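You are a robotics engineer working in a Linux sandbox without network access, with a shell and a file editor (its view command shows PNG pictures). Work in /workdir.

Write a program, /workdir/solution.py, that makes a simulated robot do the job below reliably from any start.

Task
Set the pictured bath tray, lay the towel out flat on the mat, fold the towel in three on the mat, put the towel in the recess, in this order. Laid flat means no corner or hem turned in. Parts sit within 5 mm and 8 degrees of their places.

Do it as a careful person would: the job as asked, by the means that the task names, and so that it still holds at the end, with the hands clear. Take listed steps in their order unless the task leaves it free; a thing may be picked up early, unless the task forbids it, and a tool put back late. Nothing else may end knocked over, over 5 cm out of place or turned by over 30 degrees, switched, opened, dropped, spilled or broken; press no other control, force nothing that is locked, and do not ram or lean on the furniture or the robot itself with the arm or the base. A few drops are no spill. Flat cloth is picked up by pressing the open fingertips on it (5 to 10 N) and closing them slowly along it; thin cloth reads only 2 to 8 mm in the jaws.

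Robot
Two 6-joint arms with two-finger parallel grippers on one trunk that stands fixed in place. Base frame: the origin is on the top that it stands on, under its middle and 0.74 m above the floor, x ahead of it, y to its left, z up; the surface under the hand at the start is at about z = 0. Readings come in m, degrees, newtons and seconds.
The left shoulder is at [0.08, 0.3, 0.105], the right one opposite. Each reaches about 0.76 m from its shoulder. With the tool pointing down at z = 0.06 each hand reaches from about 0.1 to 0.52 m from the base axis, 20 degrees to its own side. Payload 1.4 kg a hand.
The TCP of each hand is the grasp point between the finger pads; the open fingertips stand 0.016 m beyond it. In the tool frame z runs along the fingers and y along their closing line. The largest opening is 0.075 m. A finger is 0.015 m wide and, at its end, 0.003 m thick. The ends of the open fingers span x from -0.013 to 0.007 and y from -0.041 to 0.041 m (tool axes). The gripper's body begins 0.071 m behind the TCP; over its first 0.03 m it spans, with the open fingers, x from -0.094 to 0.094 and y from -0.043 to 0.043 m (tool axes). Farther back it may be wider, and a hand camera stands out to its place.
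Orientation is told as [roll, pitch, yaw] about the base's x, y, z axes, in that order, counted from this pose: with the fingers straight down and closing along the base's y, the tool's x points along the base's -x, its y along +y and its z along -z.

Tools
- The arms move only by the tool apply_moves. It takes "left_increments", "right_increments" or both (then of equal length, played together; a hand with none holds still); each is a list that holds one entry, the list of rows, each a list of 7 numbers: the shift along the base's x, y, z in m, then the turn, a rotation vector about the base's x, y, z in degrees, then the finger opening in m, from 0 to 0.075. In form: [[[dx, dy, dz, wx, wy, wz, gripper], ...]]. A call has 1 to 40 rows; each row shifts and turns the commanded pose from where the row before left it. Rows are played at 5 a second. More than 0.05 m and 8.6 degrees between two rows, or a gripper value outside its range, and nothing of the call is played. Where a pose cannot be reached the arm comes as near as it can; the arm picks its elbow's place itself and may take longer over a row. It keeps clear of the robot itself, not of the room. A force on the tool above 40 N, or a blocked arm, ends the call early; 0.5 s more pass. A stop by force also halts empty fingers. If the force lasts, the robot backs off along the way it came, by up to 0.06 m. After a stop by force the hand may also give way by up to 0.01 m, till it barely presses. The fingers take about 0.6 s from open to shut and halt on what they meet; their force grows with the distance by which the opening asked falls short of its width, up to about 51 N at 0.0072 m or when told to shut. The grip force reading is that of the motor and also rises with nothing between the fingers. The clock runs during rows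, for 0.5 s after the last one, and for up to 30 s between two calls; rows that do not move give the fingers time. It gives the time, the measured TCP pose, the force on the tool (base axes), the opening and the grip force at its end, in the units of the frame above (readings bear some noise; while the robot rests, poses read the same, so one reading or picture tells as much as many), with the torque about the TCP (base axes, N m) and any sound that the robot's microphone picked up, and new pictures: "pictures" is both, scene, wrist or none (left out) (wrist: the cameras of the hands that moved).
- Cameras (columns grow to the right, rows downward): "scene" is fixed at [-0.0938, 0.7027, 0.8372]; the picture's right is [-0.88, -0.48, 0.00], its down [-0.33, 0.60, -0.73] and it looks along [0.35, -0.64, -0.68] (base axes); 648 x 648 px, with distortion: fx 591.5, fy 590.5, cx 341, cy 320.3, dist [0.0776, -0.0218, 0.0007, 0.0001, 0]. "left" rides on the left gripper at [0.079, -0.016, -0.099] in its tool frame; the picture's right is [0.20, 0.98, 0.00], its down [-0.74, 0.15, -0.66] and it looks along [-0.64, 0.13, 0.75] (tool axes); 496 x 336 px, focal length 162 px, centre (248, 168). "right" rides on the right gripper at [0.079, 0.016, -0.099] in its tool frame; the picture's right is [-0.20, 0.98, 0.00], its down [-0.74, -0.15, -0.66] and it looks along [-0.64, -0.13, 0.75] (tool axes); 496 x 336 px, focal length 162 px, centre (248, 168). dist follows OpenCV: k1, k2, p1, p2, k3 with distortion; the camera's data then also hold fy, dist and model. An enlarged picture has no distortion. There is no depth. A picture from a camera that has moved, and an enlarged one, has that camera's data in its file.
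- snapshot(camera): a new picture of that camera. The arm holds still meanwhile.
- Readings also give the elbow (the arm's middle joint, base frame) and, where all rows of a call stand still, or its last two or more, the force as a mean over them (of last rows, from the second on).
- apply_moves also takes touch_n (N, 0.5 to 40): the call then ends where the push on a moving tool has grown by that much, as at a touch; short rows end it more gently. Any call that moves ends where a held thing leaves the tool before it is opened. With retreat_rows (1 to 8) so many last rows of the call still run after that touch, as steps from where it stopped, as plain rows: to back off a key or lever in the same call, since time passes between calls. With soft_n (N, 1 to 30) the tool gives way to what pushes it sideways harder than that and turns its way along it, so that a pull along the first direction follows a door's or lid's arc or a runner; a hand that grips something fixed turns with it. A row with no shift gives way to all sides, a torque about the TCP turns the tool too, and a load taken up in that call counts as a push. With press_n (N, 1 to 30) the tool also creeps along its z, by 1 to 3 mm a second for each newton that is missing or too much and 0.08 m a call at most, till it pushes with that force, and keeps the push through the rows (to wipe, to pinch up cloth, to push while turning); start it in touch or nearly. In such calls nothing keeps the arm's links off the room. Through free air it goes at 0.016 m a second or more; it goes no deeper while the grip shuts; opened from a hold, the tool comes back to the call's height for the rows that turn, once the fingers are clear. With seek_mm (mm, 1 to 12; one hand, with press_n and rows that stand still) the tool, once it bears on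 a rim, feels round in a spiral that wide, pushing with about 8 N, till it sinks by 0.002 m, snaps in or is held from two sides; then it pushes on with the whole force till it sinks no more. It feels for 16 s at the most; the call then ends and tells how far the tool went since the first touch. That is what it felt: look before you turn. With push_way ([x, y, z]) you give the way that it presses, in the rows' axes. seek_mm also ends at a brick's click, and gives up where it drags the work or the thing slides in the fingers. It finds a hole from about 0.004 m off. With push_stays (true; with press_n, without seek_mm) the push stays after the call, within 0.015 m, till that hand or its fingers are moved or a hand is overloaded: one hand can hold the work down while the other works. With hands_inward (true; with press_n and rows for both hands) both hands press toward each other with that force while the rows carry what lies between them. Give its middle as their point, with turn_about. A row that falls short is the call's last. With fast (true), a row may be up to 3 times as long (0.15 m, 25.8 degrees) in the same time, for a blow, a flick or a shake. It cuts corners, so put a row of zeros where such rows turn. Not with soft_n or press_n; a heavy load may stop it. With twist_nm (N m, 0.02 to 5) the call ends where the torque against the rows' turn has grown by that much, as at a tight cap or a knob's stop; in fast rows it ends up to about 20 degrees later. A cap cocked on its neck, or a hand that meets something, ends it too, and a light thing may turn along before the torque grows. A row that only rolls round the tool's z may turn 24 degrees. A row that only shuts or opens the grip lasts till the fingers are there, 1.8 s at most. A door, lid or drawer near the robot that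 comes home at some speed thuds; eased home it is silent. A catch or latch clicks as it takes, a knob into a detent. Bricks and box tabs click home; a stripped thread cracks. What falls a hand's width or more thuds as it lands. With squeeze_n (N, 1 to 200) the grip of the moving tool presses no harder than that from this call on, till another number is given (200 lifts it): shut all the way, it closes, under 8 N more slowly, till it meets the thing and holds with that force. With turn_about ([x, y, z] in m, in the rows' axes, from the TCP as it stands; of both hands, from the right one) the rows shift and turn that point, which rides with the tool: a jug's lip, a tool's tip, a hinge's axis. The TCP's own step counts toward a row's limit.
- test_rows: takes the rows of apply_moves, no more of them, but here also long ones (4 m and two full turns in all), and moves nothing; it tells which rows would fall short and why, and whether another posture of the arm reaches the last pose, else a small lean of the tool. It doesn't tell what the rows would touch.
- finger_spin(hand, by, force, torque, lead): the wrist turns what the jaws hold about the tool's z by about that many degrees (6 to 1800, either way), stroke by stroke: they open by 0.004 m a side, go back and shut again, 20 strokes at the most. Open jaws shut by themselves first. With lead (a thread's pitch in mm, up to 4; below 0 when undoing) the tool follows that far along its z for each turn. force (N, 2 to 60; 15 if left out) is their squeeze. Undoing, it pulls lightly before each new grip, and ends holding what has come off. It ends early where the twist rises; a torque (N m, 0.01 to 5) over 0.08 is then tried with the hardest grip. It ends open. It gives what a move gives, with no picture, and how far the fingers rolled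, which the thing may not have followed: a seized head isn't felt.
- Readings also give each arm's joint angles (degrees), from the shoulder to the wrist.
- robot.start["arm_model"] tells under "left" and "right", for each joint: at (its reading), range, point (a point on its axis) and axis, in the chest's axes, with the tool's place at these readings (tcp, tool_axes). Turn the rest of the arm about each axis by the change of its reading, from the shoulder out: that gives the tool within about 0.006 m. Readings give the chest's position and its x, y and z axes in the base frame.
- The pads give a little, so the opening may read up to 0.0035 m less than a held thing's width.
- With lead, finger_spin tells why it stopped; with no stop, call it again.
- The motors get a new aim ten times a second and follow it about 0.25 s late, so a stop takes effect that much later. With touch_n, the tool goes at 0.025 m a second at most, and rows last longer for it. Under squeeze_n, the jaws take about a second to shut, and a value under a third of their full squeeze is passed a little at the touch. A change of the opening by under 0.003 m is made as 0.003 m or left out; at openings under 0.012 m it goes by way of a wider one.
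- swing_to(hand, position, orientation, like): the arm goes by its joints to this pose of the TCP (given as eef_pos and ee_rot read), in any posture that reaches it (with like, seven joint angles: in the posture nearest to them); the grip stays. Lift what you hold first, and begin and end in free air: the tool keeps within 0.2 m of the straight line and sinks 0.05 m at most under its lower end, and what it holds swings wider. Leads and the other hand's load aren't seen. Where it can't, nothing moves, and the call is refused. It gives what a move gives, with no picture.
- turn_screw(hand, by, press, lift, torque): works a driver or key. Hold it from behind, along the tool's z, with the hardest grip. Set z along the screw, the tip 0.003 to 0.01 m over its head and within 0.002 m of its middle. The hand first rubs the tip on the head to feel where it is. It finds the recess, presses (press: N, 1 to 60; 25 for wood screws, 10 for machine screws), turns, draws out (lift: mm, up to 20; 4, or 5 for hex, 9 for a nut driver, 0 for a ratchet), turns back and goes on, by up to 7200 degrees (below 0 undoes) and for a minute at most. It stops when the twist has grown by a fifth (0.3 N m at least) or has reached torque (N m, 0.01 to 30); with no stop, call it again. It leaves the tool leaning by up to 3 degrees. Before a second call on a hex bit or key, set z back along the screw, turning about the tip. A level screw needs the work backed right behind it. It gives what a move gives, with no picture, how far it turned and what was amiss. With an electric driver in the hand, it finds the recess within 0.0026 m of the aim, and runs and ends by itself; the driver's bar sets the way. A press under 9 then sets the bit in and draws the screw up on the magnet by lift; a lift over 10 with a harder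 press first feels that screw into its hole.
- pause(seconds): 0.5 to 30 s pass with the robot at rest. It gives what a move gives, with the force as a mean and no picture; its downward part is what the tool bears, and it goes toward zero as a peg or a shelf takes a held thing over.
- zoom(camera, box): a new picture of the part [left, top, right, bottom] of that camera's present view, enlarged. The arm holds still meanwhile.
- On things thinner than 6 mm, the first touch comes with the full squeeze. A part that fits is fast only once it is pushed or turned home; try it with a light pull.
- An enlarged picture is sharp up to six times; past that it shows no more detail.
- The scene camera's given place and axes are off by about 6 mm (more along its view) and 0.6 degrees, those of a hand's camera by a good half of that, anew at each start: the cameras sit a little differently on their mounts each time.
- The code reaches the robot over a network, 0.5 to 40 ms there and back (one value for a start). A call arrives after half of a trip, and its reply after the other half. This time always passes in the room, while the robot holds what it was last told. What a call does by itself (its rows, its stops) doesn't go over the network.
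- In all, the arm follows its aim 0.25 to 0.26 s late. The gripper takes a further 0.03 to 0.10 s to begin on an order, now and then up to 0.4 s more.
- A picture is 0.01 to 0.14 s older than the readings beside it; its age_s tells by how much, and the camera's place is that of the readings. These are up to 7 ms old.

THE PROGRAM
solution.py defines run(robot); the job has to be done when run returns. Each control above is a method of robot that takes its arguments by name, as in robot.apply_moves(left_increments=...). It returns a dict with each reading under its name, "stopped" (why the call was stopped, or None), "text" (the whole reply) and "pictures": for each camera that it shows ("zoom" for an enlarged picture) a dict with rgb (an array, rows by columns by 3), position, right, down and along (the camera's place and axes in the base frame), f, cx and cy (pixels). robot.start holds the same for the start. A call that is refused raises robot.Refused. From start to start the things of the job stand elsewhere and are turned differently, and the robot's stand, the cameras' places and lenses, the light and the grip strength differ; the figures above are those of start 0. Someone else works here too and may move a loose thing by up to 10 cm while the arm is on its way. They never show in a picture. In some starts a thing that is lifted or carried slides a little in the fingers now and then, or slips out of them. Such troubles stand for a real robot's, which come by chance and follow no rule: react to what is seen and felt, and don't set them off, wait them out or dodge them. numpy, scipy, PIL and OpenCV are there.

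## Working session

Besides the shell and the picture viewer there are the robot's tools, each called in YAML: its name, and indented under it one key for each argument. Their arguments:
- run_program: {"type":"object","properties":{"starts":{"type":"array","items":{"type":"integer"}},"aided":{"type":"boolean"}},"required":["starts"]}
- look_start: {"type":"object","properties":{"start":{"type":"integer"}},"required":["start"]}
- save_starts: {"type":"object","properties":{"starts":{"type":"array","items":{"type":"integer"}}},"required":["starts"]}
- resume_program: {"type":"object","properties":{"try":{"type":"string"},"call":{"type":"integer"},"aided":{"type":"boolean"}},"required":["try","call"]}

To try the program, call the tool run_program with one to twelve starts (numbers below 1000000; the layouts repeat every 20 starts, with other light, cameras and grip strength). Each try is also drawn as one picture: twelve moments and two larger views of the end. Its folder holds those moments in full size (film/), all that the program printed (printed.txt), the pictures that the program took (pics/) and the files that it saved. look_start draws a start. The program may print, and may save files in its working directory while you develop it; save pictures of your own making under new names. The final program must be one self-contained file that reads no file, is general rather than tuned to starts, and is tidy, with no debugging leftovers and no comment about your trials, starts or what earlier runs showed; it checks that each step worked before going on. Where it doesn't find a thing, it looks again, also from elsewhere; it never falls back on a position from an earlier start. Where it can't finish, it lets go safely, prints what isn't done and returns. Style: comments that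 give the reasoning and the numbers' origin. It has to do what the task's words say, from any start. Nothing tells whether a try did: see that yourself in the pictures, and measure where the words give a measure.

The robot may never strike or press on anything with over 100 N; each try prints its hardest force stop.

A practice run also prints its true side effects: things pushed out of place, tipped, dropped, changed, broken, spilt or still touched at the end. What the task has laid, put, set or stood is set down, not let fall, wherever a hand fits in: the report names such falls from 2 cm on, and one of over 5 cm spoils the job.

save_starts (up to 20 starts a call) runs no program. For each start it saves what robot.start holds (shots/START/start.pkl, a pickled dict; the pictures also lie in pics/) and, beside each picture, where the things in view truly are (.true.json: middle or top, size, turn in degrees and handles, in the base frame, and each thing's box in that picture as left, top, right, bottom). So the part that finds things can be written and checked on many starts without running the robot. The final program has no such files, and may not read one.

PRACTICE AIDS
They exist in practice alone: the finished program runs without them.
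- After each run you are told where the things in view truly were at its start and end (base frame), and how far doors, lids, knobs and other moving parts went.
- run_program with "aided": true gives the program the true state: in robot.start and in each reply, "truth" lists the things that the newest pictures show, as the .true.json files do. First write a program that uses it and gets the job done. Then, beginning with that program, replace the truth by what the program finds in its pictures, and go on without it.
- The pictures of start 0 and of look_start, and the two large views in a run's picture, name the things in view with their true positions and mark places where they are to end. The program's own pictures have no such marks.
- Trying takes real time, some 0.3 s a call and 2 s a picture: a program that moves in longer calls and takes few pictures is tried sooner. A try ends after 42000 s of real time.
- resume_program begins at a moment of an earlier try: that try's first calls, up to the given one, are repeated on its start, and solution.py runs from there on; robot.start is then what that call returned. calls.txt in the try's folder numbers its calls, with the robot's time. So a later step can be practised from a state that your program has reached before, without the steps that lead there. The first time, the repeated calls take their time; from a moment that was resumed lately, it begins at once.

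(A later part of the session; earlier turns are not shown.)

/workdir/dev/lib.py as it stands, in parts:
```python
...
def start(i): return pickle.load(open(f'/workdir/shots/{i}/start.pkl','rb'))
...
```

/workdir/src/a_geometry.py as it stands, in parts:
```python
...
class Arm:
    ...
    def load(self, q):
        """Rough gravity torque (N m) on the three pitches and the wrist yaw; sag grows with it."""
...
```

```bash
cd /workdir; cat dev/core1.py; cat dev/e2.py; cat dev/mont.py; ls shots/0 shots/0/pics; cat shots/0/pics/000_scene.true.json | head -c 3500
```

```text
import numpy as np, cv2, pickle, time
from scipy.spatial.transform import Rotation as Ro
np.set_printoptions(precision=4,suppress=True,linewidth=150)
R0=np.diag([-1.,1,-1]);UP=np.array([0,0,1.])
def rotv(v): return cv2.Rodrigues(np.asarray(v,float))[0]
def logv(R): return Ro.from_matrix(R).as_rotvec()
def rpy(r): return Ro.from_euler('xyz',r,degrees=True).as_matrix()@R0
def tool(yaw=0,tilt=0,az=None):
    if az is None: az=yaw
    a=np.radians(az)
    return rotv(np.radians(tilt)*np.array([np.sin(a),-np.cos(a),0]))@rotv([0,0,np.radians(yaw)])@R0
class Arm:
    def __init__(s,name,m,chest):
        s.name=name;k=[i for i in range(7) if any(m['axis'][i])];s.k=k
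        s.ax=np.array(m['axis'])[k]; s.ax/=np.linalg.norm(s.ax,axis=1)[:,None]
        s.pt=np.array(m['point'])[k]+chest
        s.at=np.radians(np.array(m['at'])[k]); s.rng=np.radians(np.array(m['range'])[k])
        s.tcp=np.array(m['tcp'])+chest
        u,_,v=np.linalg.svd(np.array(m['tool_axes']).T); s.Rt=u@v
        s.grip=0.075;s.lag=np.radians([.33,.8,.9,.45,.4,.7])
    def fk(s,q,full=False):
        R=np.eye(3);t=np.zeros(3);P=np.empty((6,3));A=np.empty((6,3))
        for i in range(6):
            P[i]=R@s.pt[i]+t;A[i]=R@s.ax[i]
            R=R@rotv(s.ax[i]*(q[i]-s.at[i]));t=P[i]-R@s.pt[i]
        p=R@s.tcp+t
        return (p,R@s.Rt,P,A) if full else (p,R@s.Rt)
    def ik(s,p,R,q=None,margin=3):
        q=s.seed(p) if q is None else np.array(q,float);m=np.radians(margin)
        for it in range(40):
            pp,RR,P,A=s.fk(q,True)
            e=np.r_[p-pp,0.3*cv2.Rodrigues(R@RR.T)[0].ravel()]
            if np.abs(e).max()<3e-5: return q
            J=np.vstack([np.cross(A,pp-P).T,0.3*A.T])
            d=np.linalg.solve(J.T@J+1e-5*np.eye(6),J.T@e)
            d*=min(1,0.5/np.abs(d).max())
            qn=np.clip(q+d,s.rng[:,0]+m,s.rng[:,1]-m)
            if np.abs(qn-q).max()<1e-5: break
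            q=qn
        return None
    def seed(s,p):
        b=s.pt[0];a=np.arctan2(p[1]-b[1],p[0]-b[0])*np.sign(s.ax[0][2])
        return np.array([a,.4,1.4,1.2,np.pi/2,0])
    def az(s,p): return np.degrees(np.arctan2(p[1]-s.pt[0][1],p[0]-s.pt[0][0]))
    def read(s,r):
        s.p=np.array(r[s.name+'_eef_pos']);s.R=rpy(r[s.name+'_ee_rot'])
        q=np.radians(np.array(r[s.name+'_joint angles']))[s.k];qq=s.ik(s.p,s.R,q,-5)
        s.q=q if qq is None or np.abs(qq-q).max()>.01 else qq
        s.width=r[s.name+'_gripper_width'];s.F=np.array(r[s.name+'_ft_force'])
    def lean(s,p,yaw,extra=0,lo=0):
        for t in range(lo,121,3):
            if s.ik(p,tool(yaw,t,s.az(p))) is not None: return tool(yaw,t+(extra if t else 0),s.az(p))
    def line(s,p,R=None,step=0.03,turn=7,n=1,frm=None):
        q=s.qc if frm is None else frm
        p=np.array(p,float);p0,Q=s.fk(q);R=Q if R is None else R;w=logv(R@Q.T);out=[]
        n=int(max(n,np.ceil(np.linalg.norm(p-p0)/step),np.ceil(np.degrees(np.linalg.norm(w))/turn)))
        for k in range(1,n+1):
            q=s.ik(p0+(p-p0)*k/n,rotv(w*k/n)@Q,q,0.5)
            if q is None: raise RuntimeError(f'no ik {s.name} {p} {k}/{n}')
            out.append(q)
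        return out
    def jline(s,q1,step=0.04,turn=8,n=1,frm=None):
        q0=s.qc if frm is None else frm
        while True:
            path=[q0+(q1-q0)*k/n for k in range(0,n+1)];r=np.array(s.rows(path))
            if np.linalg.norm(r[:,:3],axis=1).max()<step and np.linalg.norm(r[:,3:6],axis=1).max()<turn: return path[1:]
            n+=1
    def rows(s,path,grips=None):
        T=[s.fk(q) for q in path]
        return [[*map(float,b[0]-a[0]),*map(float,np.degrees(logv(b[1]@a[1].T))),float(s.grip if grips is None else grips[i])] for i,(a,b) in enumerate(zip(T,T[1:]))]
class Bot:
    def __init__(s,robot):
        s.r=robot;s.log=[];s.t0=time.time();s.truth={}
        am=robot.start.get('arm_model') or MODEL
        s.L,s.Rr=s.arms=[Arm(h,am[h],np.array([0,0,0.105])) for h in('left','right')]
        s.take(robot.start)
        for a in s.arms: a.qc=a.q.copy();a.grip=min(.075,a.width)
    def take(s,r):
        s.last=r
        for a in s.arms:a.read(r)
        for t in r.get('truth') or []: s.truth[t['name']]=t
    def play(s,paths,hold=0,grips=None,**kw):
        n=max(len(p) for p in paths.values())+hold
        paths={a:[a.qc]+list(p)+[(list(p) or [a.qc])[-1]]*(n-len(p)) for a,p in paths.items()}
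        G={a:[a.grip]*n for a in paths}
        for a,g in (grips or {}).items(): G[a]=list(g)+[g[-1]]*(n-len(g));a.grip=g[-1]
        for i in range(0,n,40):
            arg={a.name+'_increments':[a.rows(p[i:i+41],G[a][i:i+40])] for a,p in paths.items()}
            k=dict(kw)
            if i+40<n:k.pop('pictures',None)
            s.take(s.r.apply_moves(**arg,**k))
            extra=[l for l in s.last['text'].split('\n') if not l.startswith(('time_s','left_','right_','chest','left joints allow','right joints allow'))]
            for a,p in paths.items(): a.qc=a.q.copy() if s.last['stopped'] or 'press_n' in kw else p[i:i+41][-1]
            s.log.append(dict({k:v for k,v in s.last.items() if k!='pictures'},qc={a.name:a.qc for a in s.arms},wall=time.time()-s.t0,pics={c:{k:v for k,v in p.items() if k!='rgb'} for c,p in s.last.get('pictures',{}).items()}))
            if extra or s.last['stopped']: print('  !!',s.last['stopped'],extra)
            if s.last['stopped']:break
        return s.last
    def aim(s,a,q):
        d=q-a.q
        return np.where(np.abs(d)>np.radians(.06),q+a.lag*np.sign(d),a.qc)
    def goto(s,a,p,R,fine=0,**kw):
        q=a.ik(np.array(p,float),R)
        if q is None: print('no ik',a.name,p);return None
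        s.play({a:a.jline(s.aim(a,q))},**kw)
        for i in range(fine):
            print('   err',np.round((a.p-p)*1000,1),np.round(np.degrees(a.q-q),2),np.round(np.degrees(a.qc-a.q),2))
            if i<fine-1: s.play({a:[s.aim(a,q)]})
    def say(s,t,a): print(f'{t}: t={s.last["time_s"]:.1f} wall={time.time()-s.t0:.0f} p={a.p} cmd-p={np.round((a.fk(a.qc)[0]-a.p)*1000,1)} F={a.F} w={a.width} g={s.last[a.name+"_grasp_force"]}')
    def zs(s,P,size):
        c=s.r.start['pictures']['scene'] if 'scene' in s.r.start.get('pictures',{}) else None
        if c is None: c=s.sc=getattr(s,'sc',None) or s.r.snapshot(camera='scene')['pictures']['scene']
        d=np.asarray(P)-c['position'];z=d@c['along'];u=c['cx']+c['f']*(d@c['right'])/z;v=c['cy']+c['f']*(d@c['down'])/z
        half=min(324,max(54,size/2*c['f']/z));u=np.clip(u,half,648-half);v=np.clip(v,half,648-half)
        r=s.r.zoom(camera='scene',box=[int(u-half),int(v-half),int(u+half),int(v+half)])
        for t in r.get('truth') or []: s.truth[t['name']]=t
        return r['pictures']['zoom']
    def save(s): pickle.dump(s.log,open('log.pkl','wb'))
def towel(B):
    t=B.truth['towel'];print('   towel',t['own_corners'],t['lies_open'],t['top_z']);return np.array(t['own_corners'])
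def run(robot):
    print('wall',time.strftime('%H:%M:%S'))
    B=Bot(robot);L,R=B.arms
    C=towel(B);mid=np.array(B.truth['towel']['centre'])
    k=2 if C[2][2]<0.006 else 3
    d=mid-C[k];d[2]=0;d/=np.linalg.norm(d);g=C[k]+0.028*d;g[2]=0.05
    yaw=np.degrees(np.arctan2(d[1],d[0]));yaw=(yaw-L.az(g)+90)%180-90+L.az(g)
    print('grasp',k,g,yaw)
    L.grip=0.035
    B.goto(L,g+[0,0,.06],tool(yaw),fine=3);B.say('hover',L)
    B.play({L:L.line(g-[0,0,.015])},pictures='wrist');B.say('low',L)
    B.play({L:L.line(g-[0,0,.05],step=.005)},touch_n=3);B.say('touch',L)
    B.play({L:[L.qc]*2},press_n=7);B.say('press',L)
    B.play({L:[L.qc]*7},grips={L:np.linspace(0.03,0,7)},press_n=7,pictures='wrist');B.say('shut',L)
    B.zs(g,.2)
    B.play({L:L.line(g+[0,0,.07])},pictures='wrist');B.say('lift',L)
    B.goto(L,[.36,.25,.47],tool(-10,80),hold=3,pictures='wrist');B.say('high',L)
    B.zs([.36,.25,.25],.6);towel(B)
    p=np.array([.42,.3,.36]);B.goto(L,p,tool(0,60))
    path=L.jline(L.ik(np.array([.33,.15,.16]),tool(-30,15)),step=.03);path+=L.line([.26,.0,.035],tool(-55,0),frm=path[-1],step=.03)
    B.play({L:path});B.say('laid',L)
    B.play({L:[L.qc]*2},grips={L:[.03]});
    B.play({L:L.line([.26,.0,.12])});B.goto(L,[.2,.55,.14],tool(60,5));B.say('away',L)
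    B.zs([.36,.15,0],.55);towel(B)
    B.save();print('wall',time.strftime('%H:%M:%S'))
import sys,cv2,numpy as np
# usage: mont.py out cols width files...
out,cols,w=sys.argv[1],int(sys.argv[2]),int(sys.argv[3]);ims=[]
for f in sys.argv[4:]:
    i=cv2.imread(f);i=cv2.resize(i,(w,int(i.shape[0]*w/i.shape[1])),interpolation=cv2.INTER_AREA if w<i.shape[1] else cv2.INTER_CUBIC)
    t=f.split('/')[-1][:-4]
    cv2.putText(i,t,(3,13),0,.45,(0,0,0),3);cv2.putText(i,t,(3,13),0,.45,(0,255,255),1);ims.append(i)
rows=[]
for k in range(0,len(ims),cols):
    r=ims[k:k+cols];h=max(i.shape[0] for i in r);c=np.zeros((h,w*cols,3),np.uint8)
    for j,i in enumerate(r):c[:i.shape[0],j*w:j*w+w]=i
    rows.append(c)
cv2.imwrite(out,np.vstack(rows))
shots/0:
pics
start.pkl

shots/0/pics:
000_left.json
000_left.png
000_left.true.json
000_right.json
000_right.png
000_right.true.json
000_scene.json
000_scene.png
000_scene.true.json
{"time_s": 0.0, "things": [{"name": "bath oil bottle", "centre": [0.486, -0.422, 0.044], "size": [0.03, 0.03, 0.088], "yaw": 71.0, "tilt": 0, "foot_top_z": [0.0, 0.088], "box": [353, 191, 366, 227]}, {"name": "lotion bottle", "centre": [0.479, -0.539, 0.044], "size": [0.03, 0.03, 0.088], "yaw": 110.0, "tilt": 0, "foot_top_z": [0.0, 0.088], "box": [377, 171, 389, 205]}, {"name": "mouthwash bottle", "centre": [0.41, -0.431, 0.044], "size": [0.03, 0.03, 0.088], "yaw": 14.0, "tilt": 0, "foot_top_z": [0.0, 0.088], "box": [382, 197, 395, 233]}, {"name": "cotton bud tub", "centre": [0.387, -0.51, 0.038], "size": [0.04, 0.04, 0.076], "yaw": 107.0, "tilt": 0, "foot_top_z": [0.0, 0.077], "box": [402, 187, 419, 222]}, {"name": "tub lid", "centre": [0.23, -0.553, 0.009], "size": [0.041, 0.041, 0.018], "yaw": -86.0, "tilt": 0, "foot_top_z": [0.0, 0.018], "box": [466, 216, 483, 230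]}, {"name": "soap dish", "centre": [0.301, -0.441, 0.009], "size": [0.072, 0.05, 0.018], "yaw": -3.0, "tilt": 0, "foot_top_z": [0.0, 0.018], "box": [413, 226, 448, 250]}, {"name": "soap bar", "centre": [0.212, -0.411, 0.011], "size": [0.055, 0.035, 0.021], "yaw": -128.0, "tilt": 0, "foot_top_z": [0.0, 0.021], "box": [447, 245, 475, 262]}, {"name": "towel", "centre": [0.372, 0.429, 0.024], "corners": [[0.263, 0.344, 0.003], [0.431, 0.344, 0.003], [0.458, 0.462, 0.043], [0.357, 0.526, 0.003]], "top_z": 0.082, "own_corners": [[0.447, 0.475, 0.004], [0.431, 0.344, 0.003], [0.263, 0.344, 0.003], [0.409, 0.511, 0.007]], "lies_open": 0.26, "box": [92, 456, 255, 580]}, {"name": "mat", "top": [0.36, 0.085, 0.0], "size": [0.37, 0.37], "yaw": -90.0}, {"name": "recess", "top": [0.355, -0.186, 0.006], "size": [0.135, 0.333], "yaw": -90.0}, {"name": "shampoo miniature", "centre": [0.339, -0.614, 0.039], "size": [0.027, 0.027, 0.078], "yaw": -44.0, "tilt": 0, "foot_top_z": [0.0, 0.078], "box": [437, 175, 450, 206]}, {"name": "soap carton", "centre": [0.22, -0.684, 0.01], "size": [0.058, 0.04, 0.02], "yaw": -87.0, "tilt": 0, "foot_top_z": [0.0, 0.02], "box": [484, 191, 507, 209]}, {"name": "comb carton", "centre": [0.284, -0.66, 0.009], "size": [0.112, 0.028, 0.017], "yaw": -84.0, "tilt": 0, "foot_top_z": [0.0, 0.017], "box": [457, 186, 477, 212]}, {"name": "face wipes pack", "centre": [0.23, -0.8, 0.009], "size": [0.096, 0.052, 0.018], "yaw": -90.0, "tilt": 0, "foot_top_z": [0.0, 0.018], "box": [503, 170, 516, 189]}, {"name": "toothbrush carton", "centre": [0.402, -0.702, 0.01], "size": [0.128, 0.024, 0.02], "yaw": -75.0, "tilt": 0, "foot_top_z": [0.0, 0.02], "box": [426, 164, 441, 194]}, {"name": "toothbrush carton", "centre": [0.358, -0.785, 0.01], "size": [0.128, 0.024, 0.02], "yaw":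 -80.0, "tilt": 0, "foot_top_z": [0.0, 0.02], "box": [451, 177, 460, 185]}]}
```

View /workdir/start0/pics/000_scene.png

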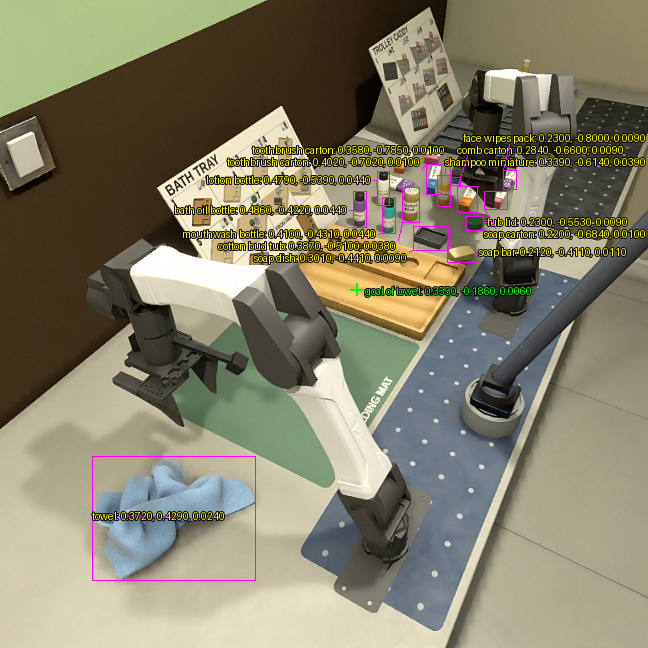

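```bash
cd /workdir; python3 dev/mont.py v/all.png 5 380 $(for i in $(seq 0 19); do echo shots/$i/pics/000_scene.png; done); python3 -c "
import cv2;print(cv2.imread('v/all.png').shape)"
```

```text
(1520, 1900, 3)
```

View /workdir/v/all.png

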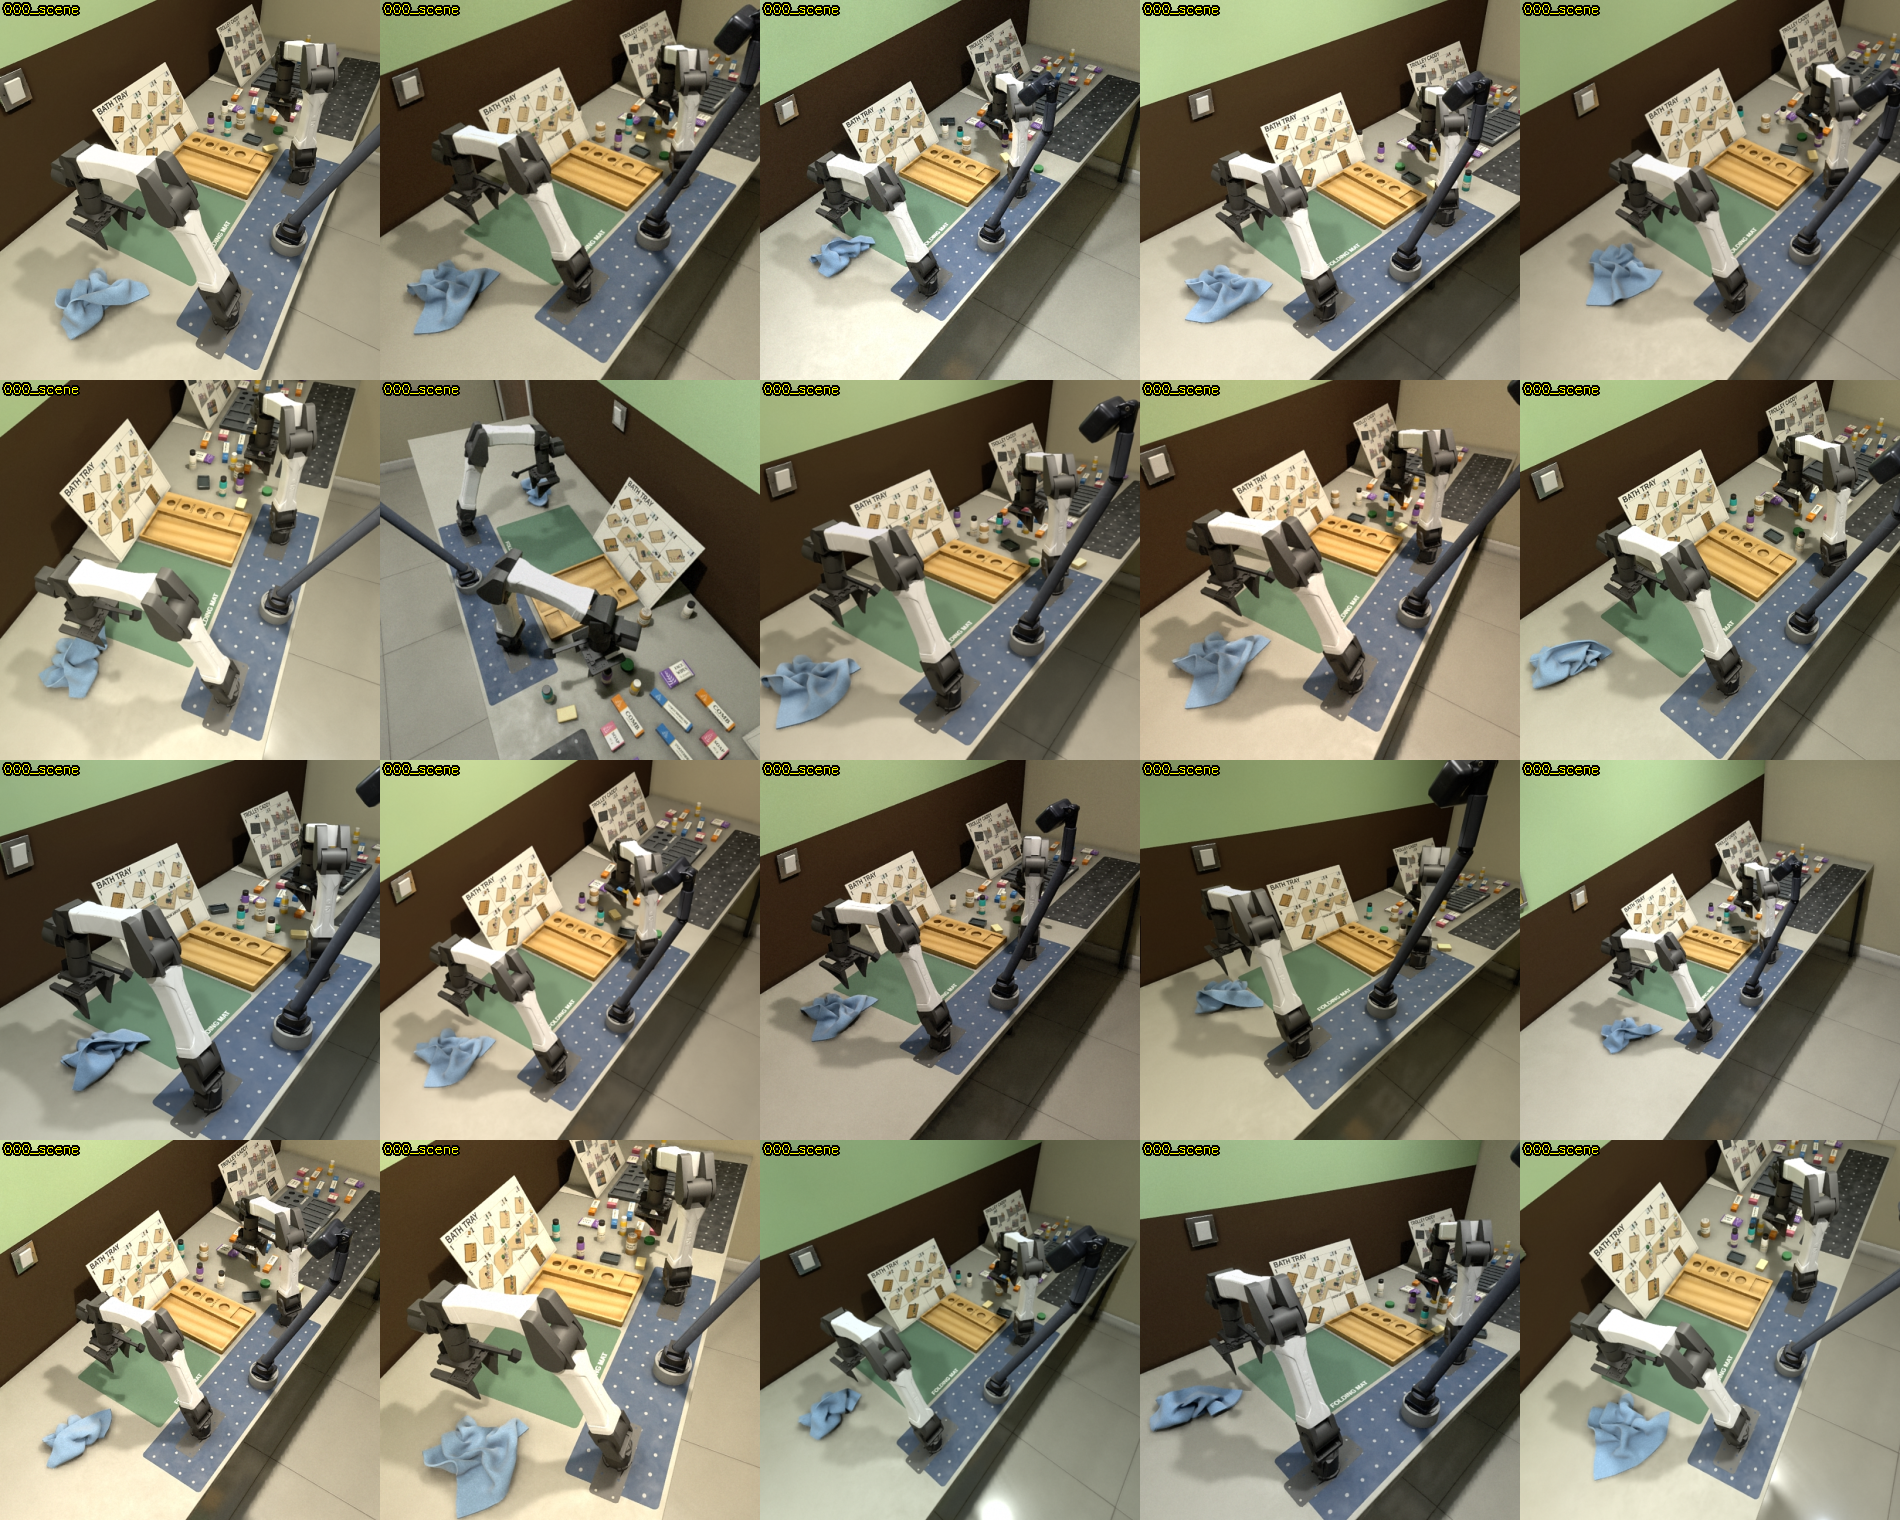

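```bash
cd /workdir; df -h . | tail -1; python3 - <<'E'
import pickle,json,glob
L=pickle.load(open('runs/004_start0/log.pkl','rb'))
print(L[3].keys());print(L[3]['text']);print(L[5]['stopped'],L[4]['stopped'],L[6]['stopped'])
s=pickle.load(open('shots/0/start.pkl','rb'));print(s.keys());print({k:v for k,v in s['pictures']['right'].items() if k!='rgb'});print(s['arm_model']['right']['range'])
E
ls runs/004_start0 runs/004_start0/pics; cat runs/004_start0/calls.txt; cat runs/004_start0/pics/002_zoom.json | head -c 900
```

```text
/dev/vda        252G  1.6G   80G   2% /
dict_keys(['stopped', 'text', 'time_s', 'left_eef_pos', 'left_ee_rot', 'left_ft_force', 'left_ft_torque', 'left_gripper_width', 'left_grasp_force', 'left_joint angles', 'left_elbow', 'right_eef_pos', 'right_ee_rot', 'right_ft_force', 'right_ft_torque', 'right_gripper_width', 'right_grasp_force', 'right_joint angles', 'right_elbow', "left joints allow a turn about the tool's z of", 'chest position', 'chest axes', 'truth', 'qc', 'wall', 'pics'])
time_s: 4.0
left_eef_pos: [0.28, 0.36, 0.0399]
left_ee_rot: [0.2, 0.8, 38.1]
left_ft_force: [-0.1, 0.4, 1.1]
left_ft_torque: [-0.05, 0.05, -0.05]
left_gripper_width: 0.0352
left_grasp_force: 0.0
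left_joint angles: [-18.9, 3.6, 0.0, 120.8, 56.4, 89.9, 19.2]
left_elbow: [0.0949, 0.312, 0.3691]
right_eef_pos: [0.1841, -0.5307, 0.1213]
right_ee_rot: [0.1, 0.5, -0.9]
right_ft_force: [-0.3, 0.2, -0.3]
right_ft_torque: [0.0, -0.03, -0.01]
right_gripper_width: 0.0751
right_grasp_force: 0.0
right_joint angles: [-53.8, 3.3, 0.0, 102.1, 74.9, 90.3, -52.8]
right_elbow: [0.0811, -0.328, 0.369]
left joints allow a turn about the tool's z of: [150.0, -100.0]
chest position: [0.0001, -0.0001, 0.1049]
chest axes: [[1.0, 0.0, 0.0], [0.0, 1.0, 0.0], [0.0, 0.0, 1.0]]
None stopped in row 7 (left hand): the force on the tool changed by as much as was asked; the commanded pose now lies on the row's line, as far along as the tool got None
dict_keys(['stopped', 'text', 'time_s', 'left_eef_pos', 'left_ee_rot', 'left_ft_force', 'left_ft_torque', 'left_gripper_width', 'left_grasp_force', 'left_joint angles', 'left_elbow', 'right_eef_pos', 'right_ee_rot', 'right_ft_force', 'right_ft_torque', 'right_gripper_width', 'right_grasp_force', 'right_joint angles', 'right_elbow', 'chest position', 'chest axes', 'pictures', 'arm_model'])
{'position': array([ 0.107 , -0.5126,  0.2222]), 'right': array([ 0.218 ,  0.9759, -0.0012]), 'down': array([ 0.7417, -0.1649,  0.6501]), 'along': array([ 0.6343, -0.1426, -0.7599]), 'f': 161.9, 'cx': 248.0, 'cy': 168.0, 'age_s': 0.022}
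[[-148.0, 173.0], [-88.0, 118.0], [0.0, 0.0], [2.0, 175.0], [-88.0, 88.0], [2.0, 178.0], [-118.0, 118.0]]
runs/004_start0:
calls.txt
film
film.png
log.pkl
pics
printed.txt
solution.py

runs/004_start0/pics:
000_left.json
000_left.png
000_right.json
000_right.png
000_scene.json
000_scene.png
004_left.json
004_left.png
008_left.json
008_left.png
010_zoom.json
010_zoom.png
011_left.json
011_left.png
012_left.json
012_left.png
014_zoom.json
014_zoom.png
022_zoom.json
022_zoom.png
1 1.5 s apply_moves
2 2.2 s apply_moves
3 2.9 s apply_moves
4 4.0 s apply_moves
5 5.9 s apply_moves
6 6.8 s apply_moves
7 13.7 s apply_moves
8 13.7 s zoom
9 15.0 s apply_moves
10 18.7 s apply_moves
11 18.7 s zoom
12 20.3 s apply_moves
13 24.2 s apply_moves
14 25.3 s apply_moves
15 26.4 s apply_moves
16 30.7 s apply_moves
17 30.7 s zoomcat: runs/004_start0/pics/002_zoom.json: No such file or directory
```

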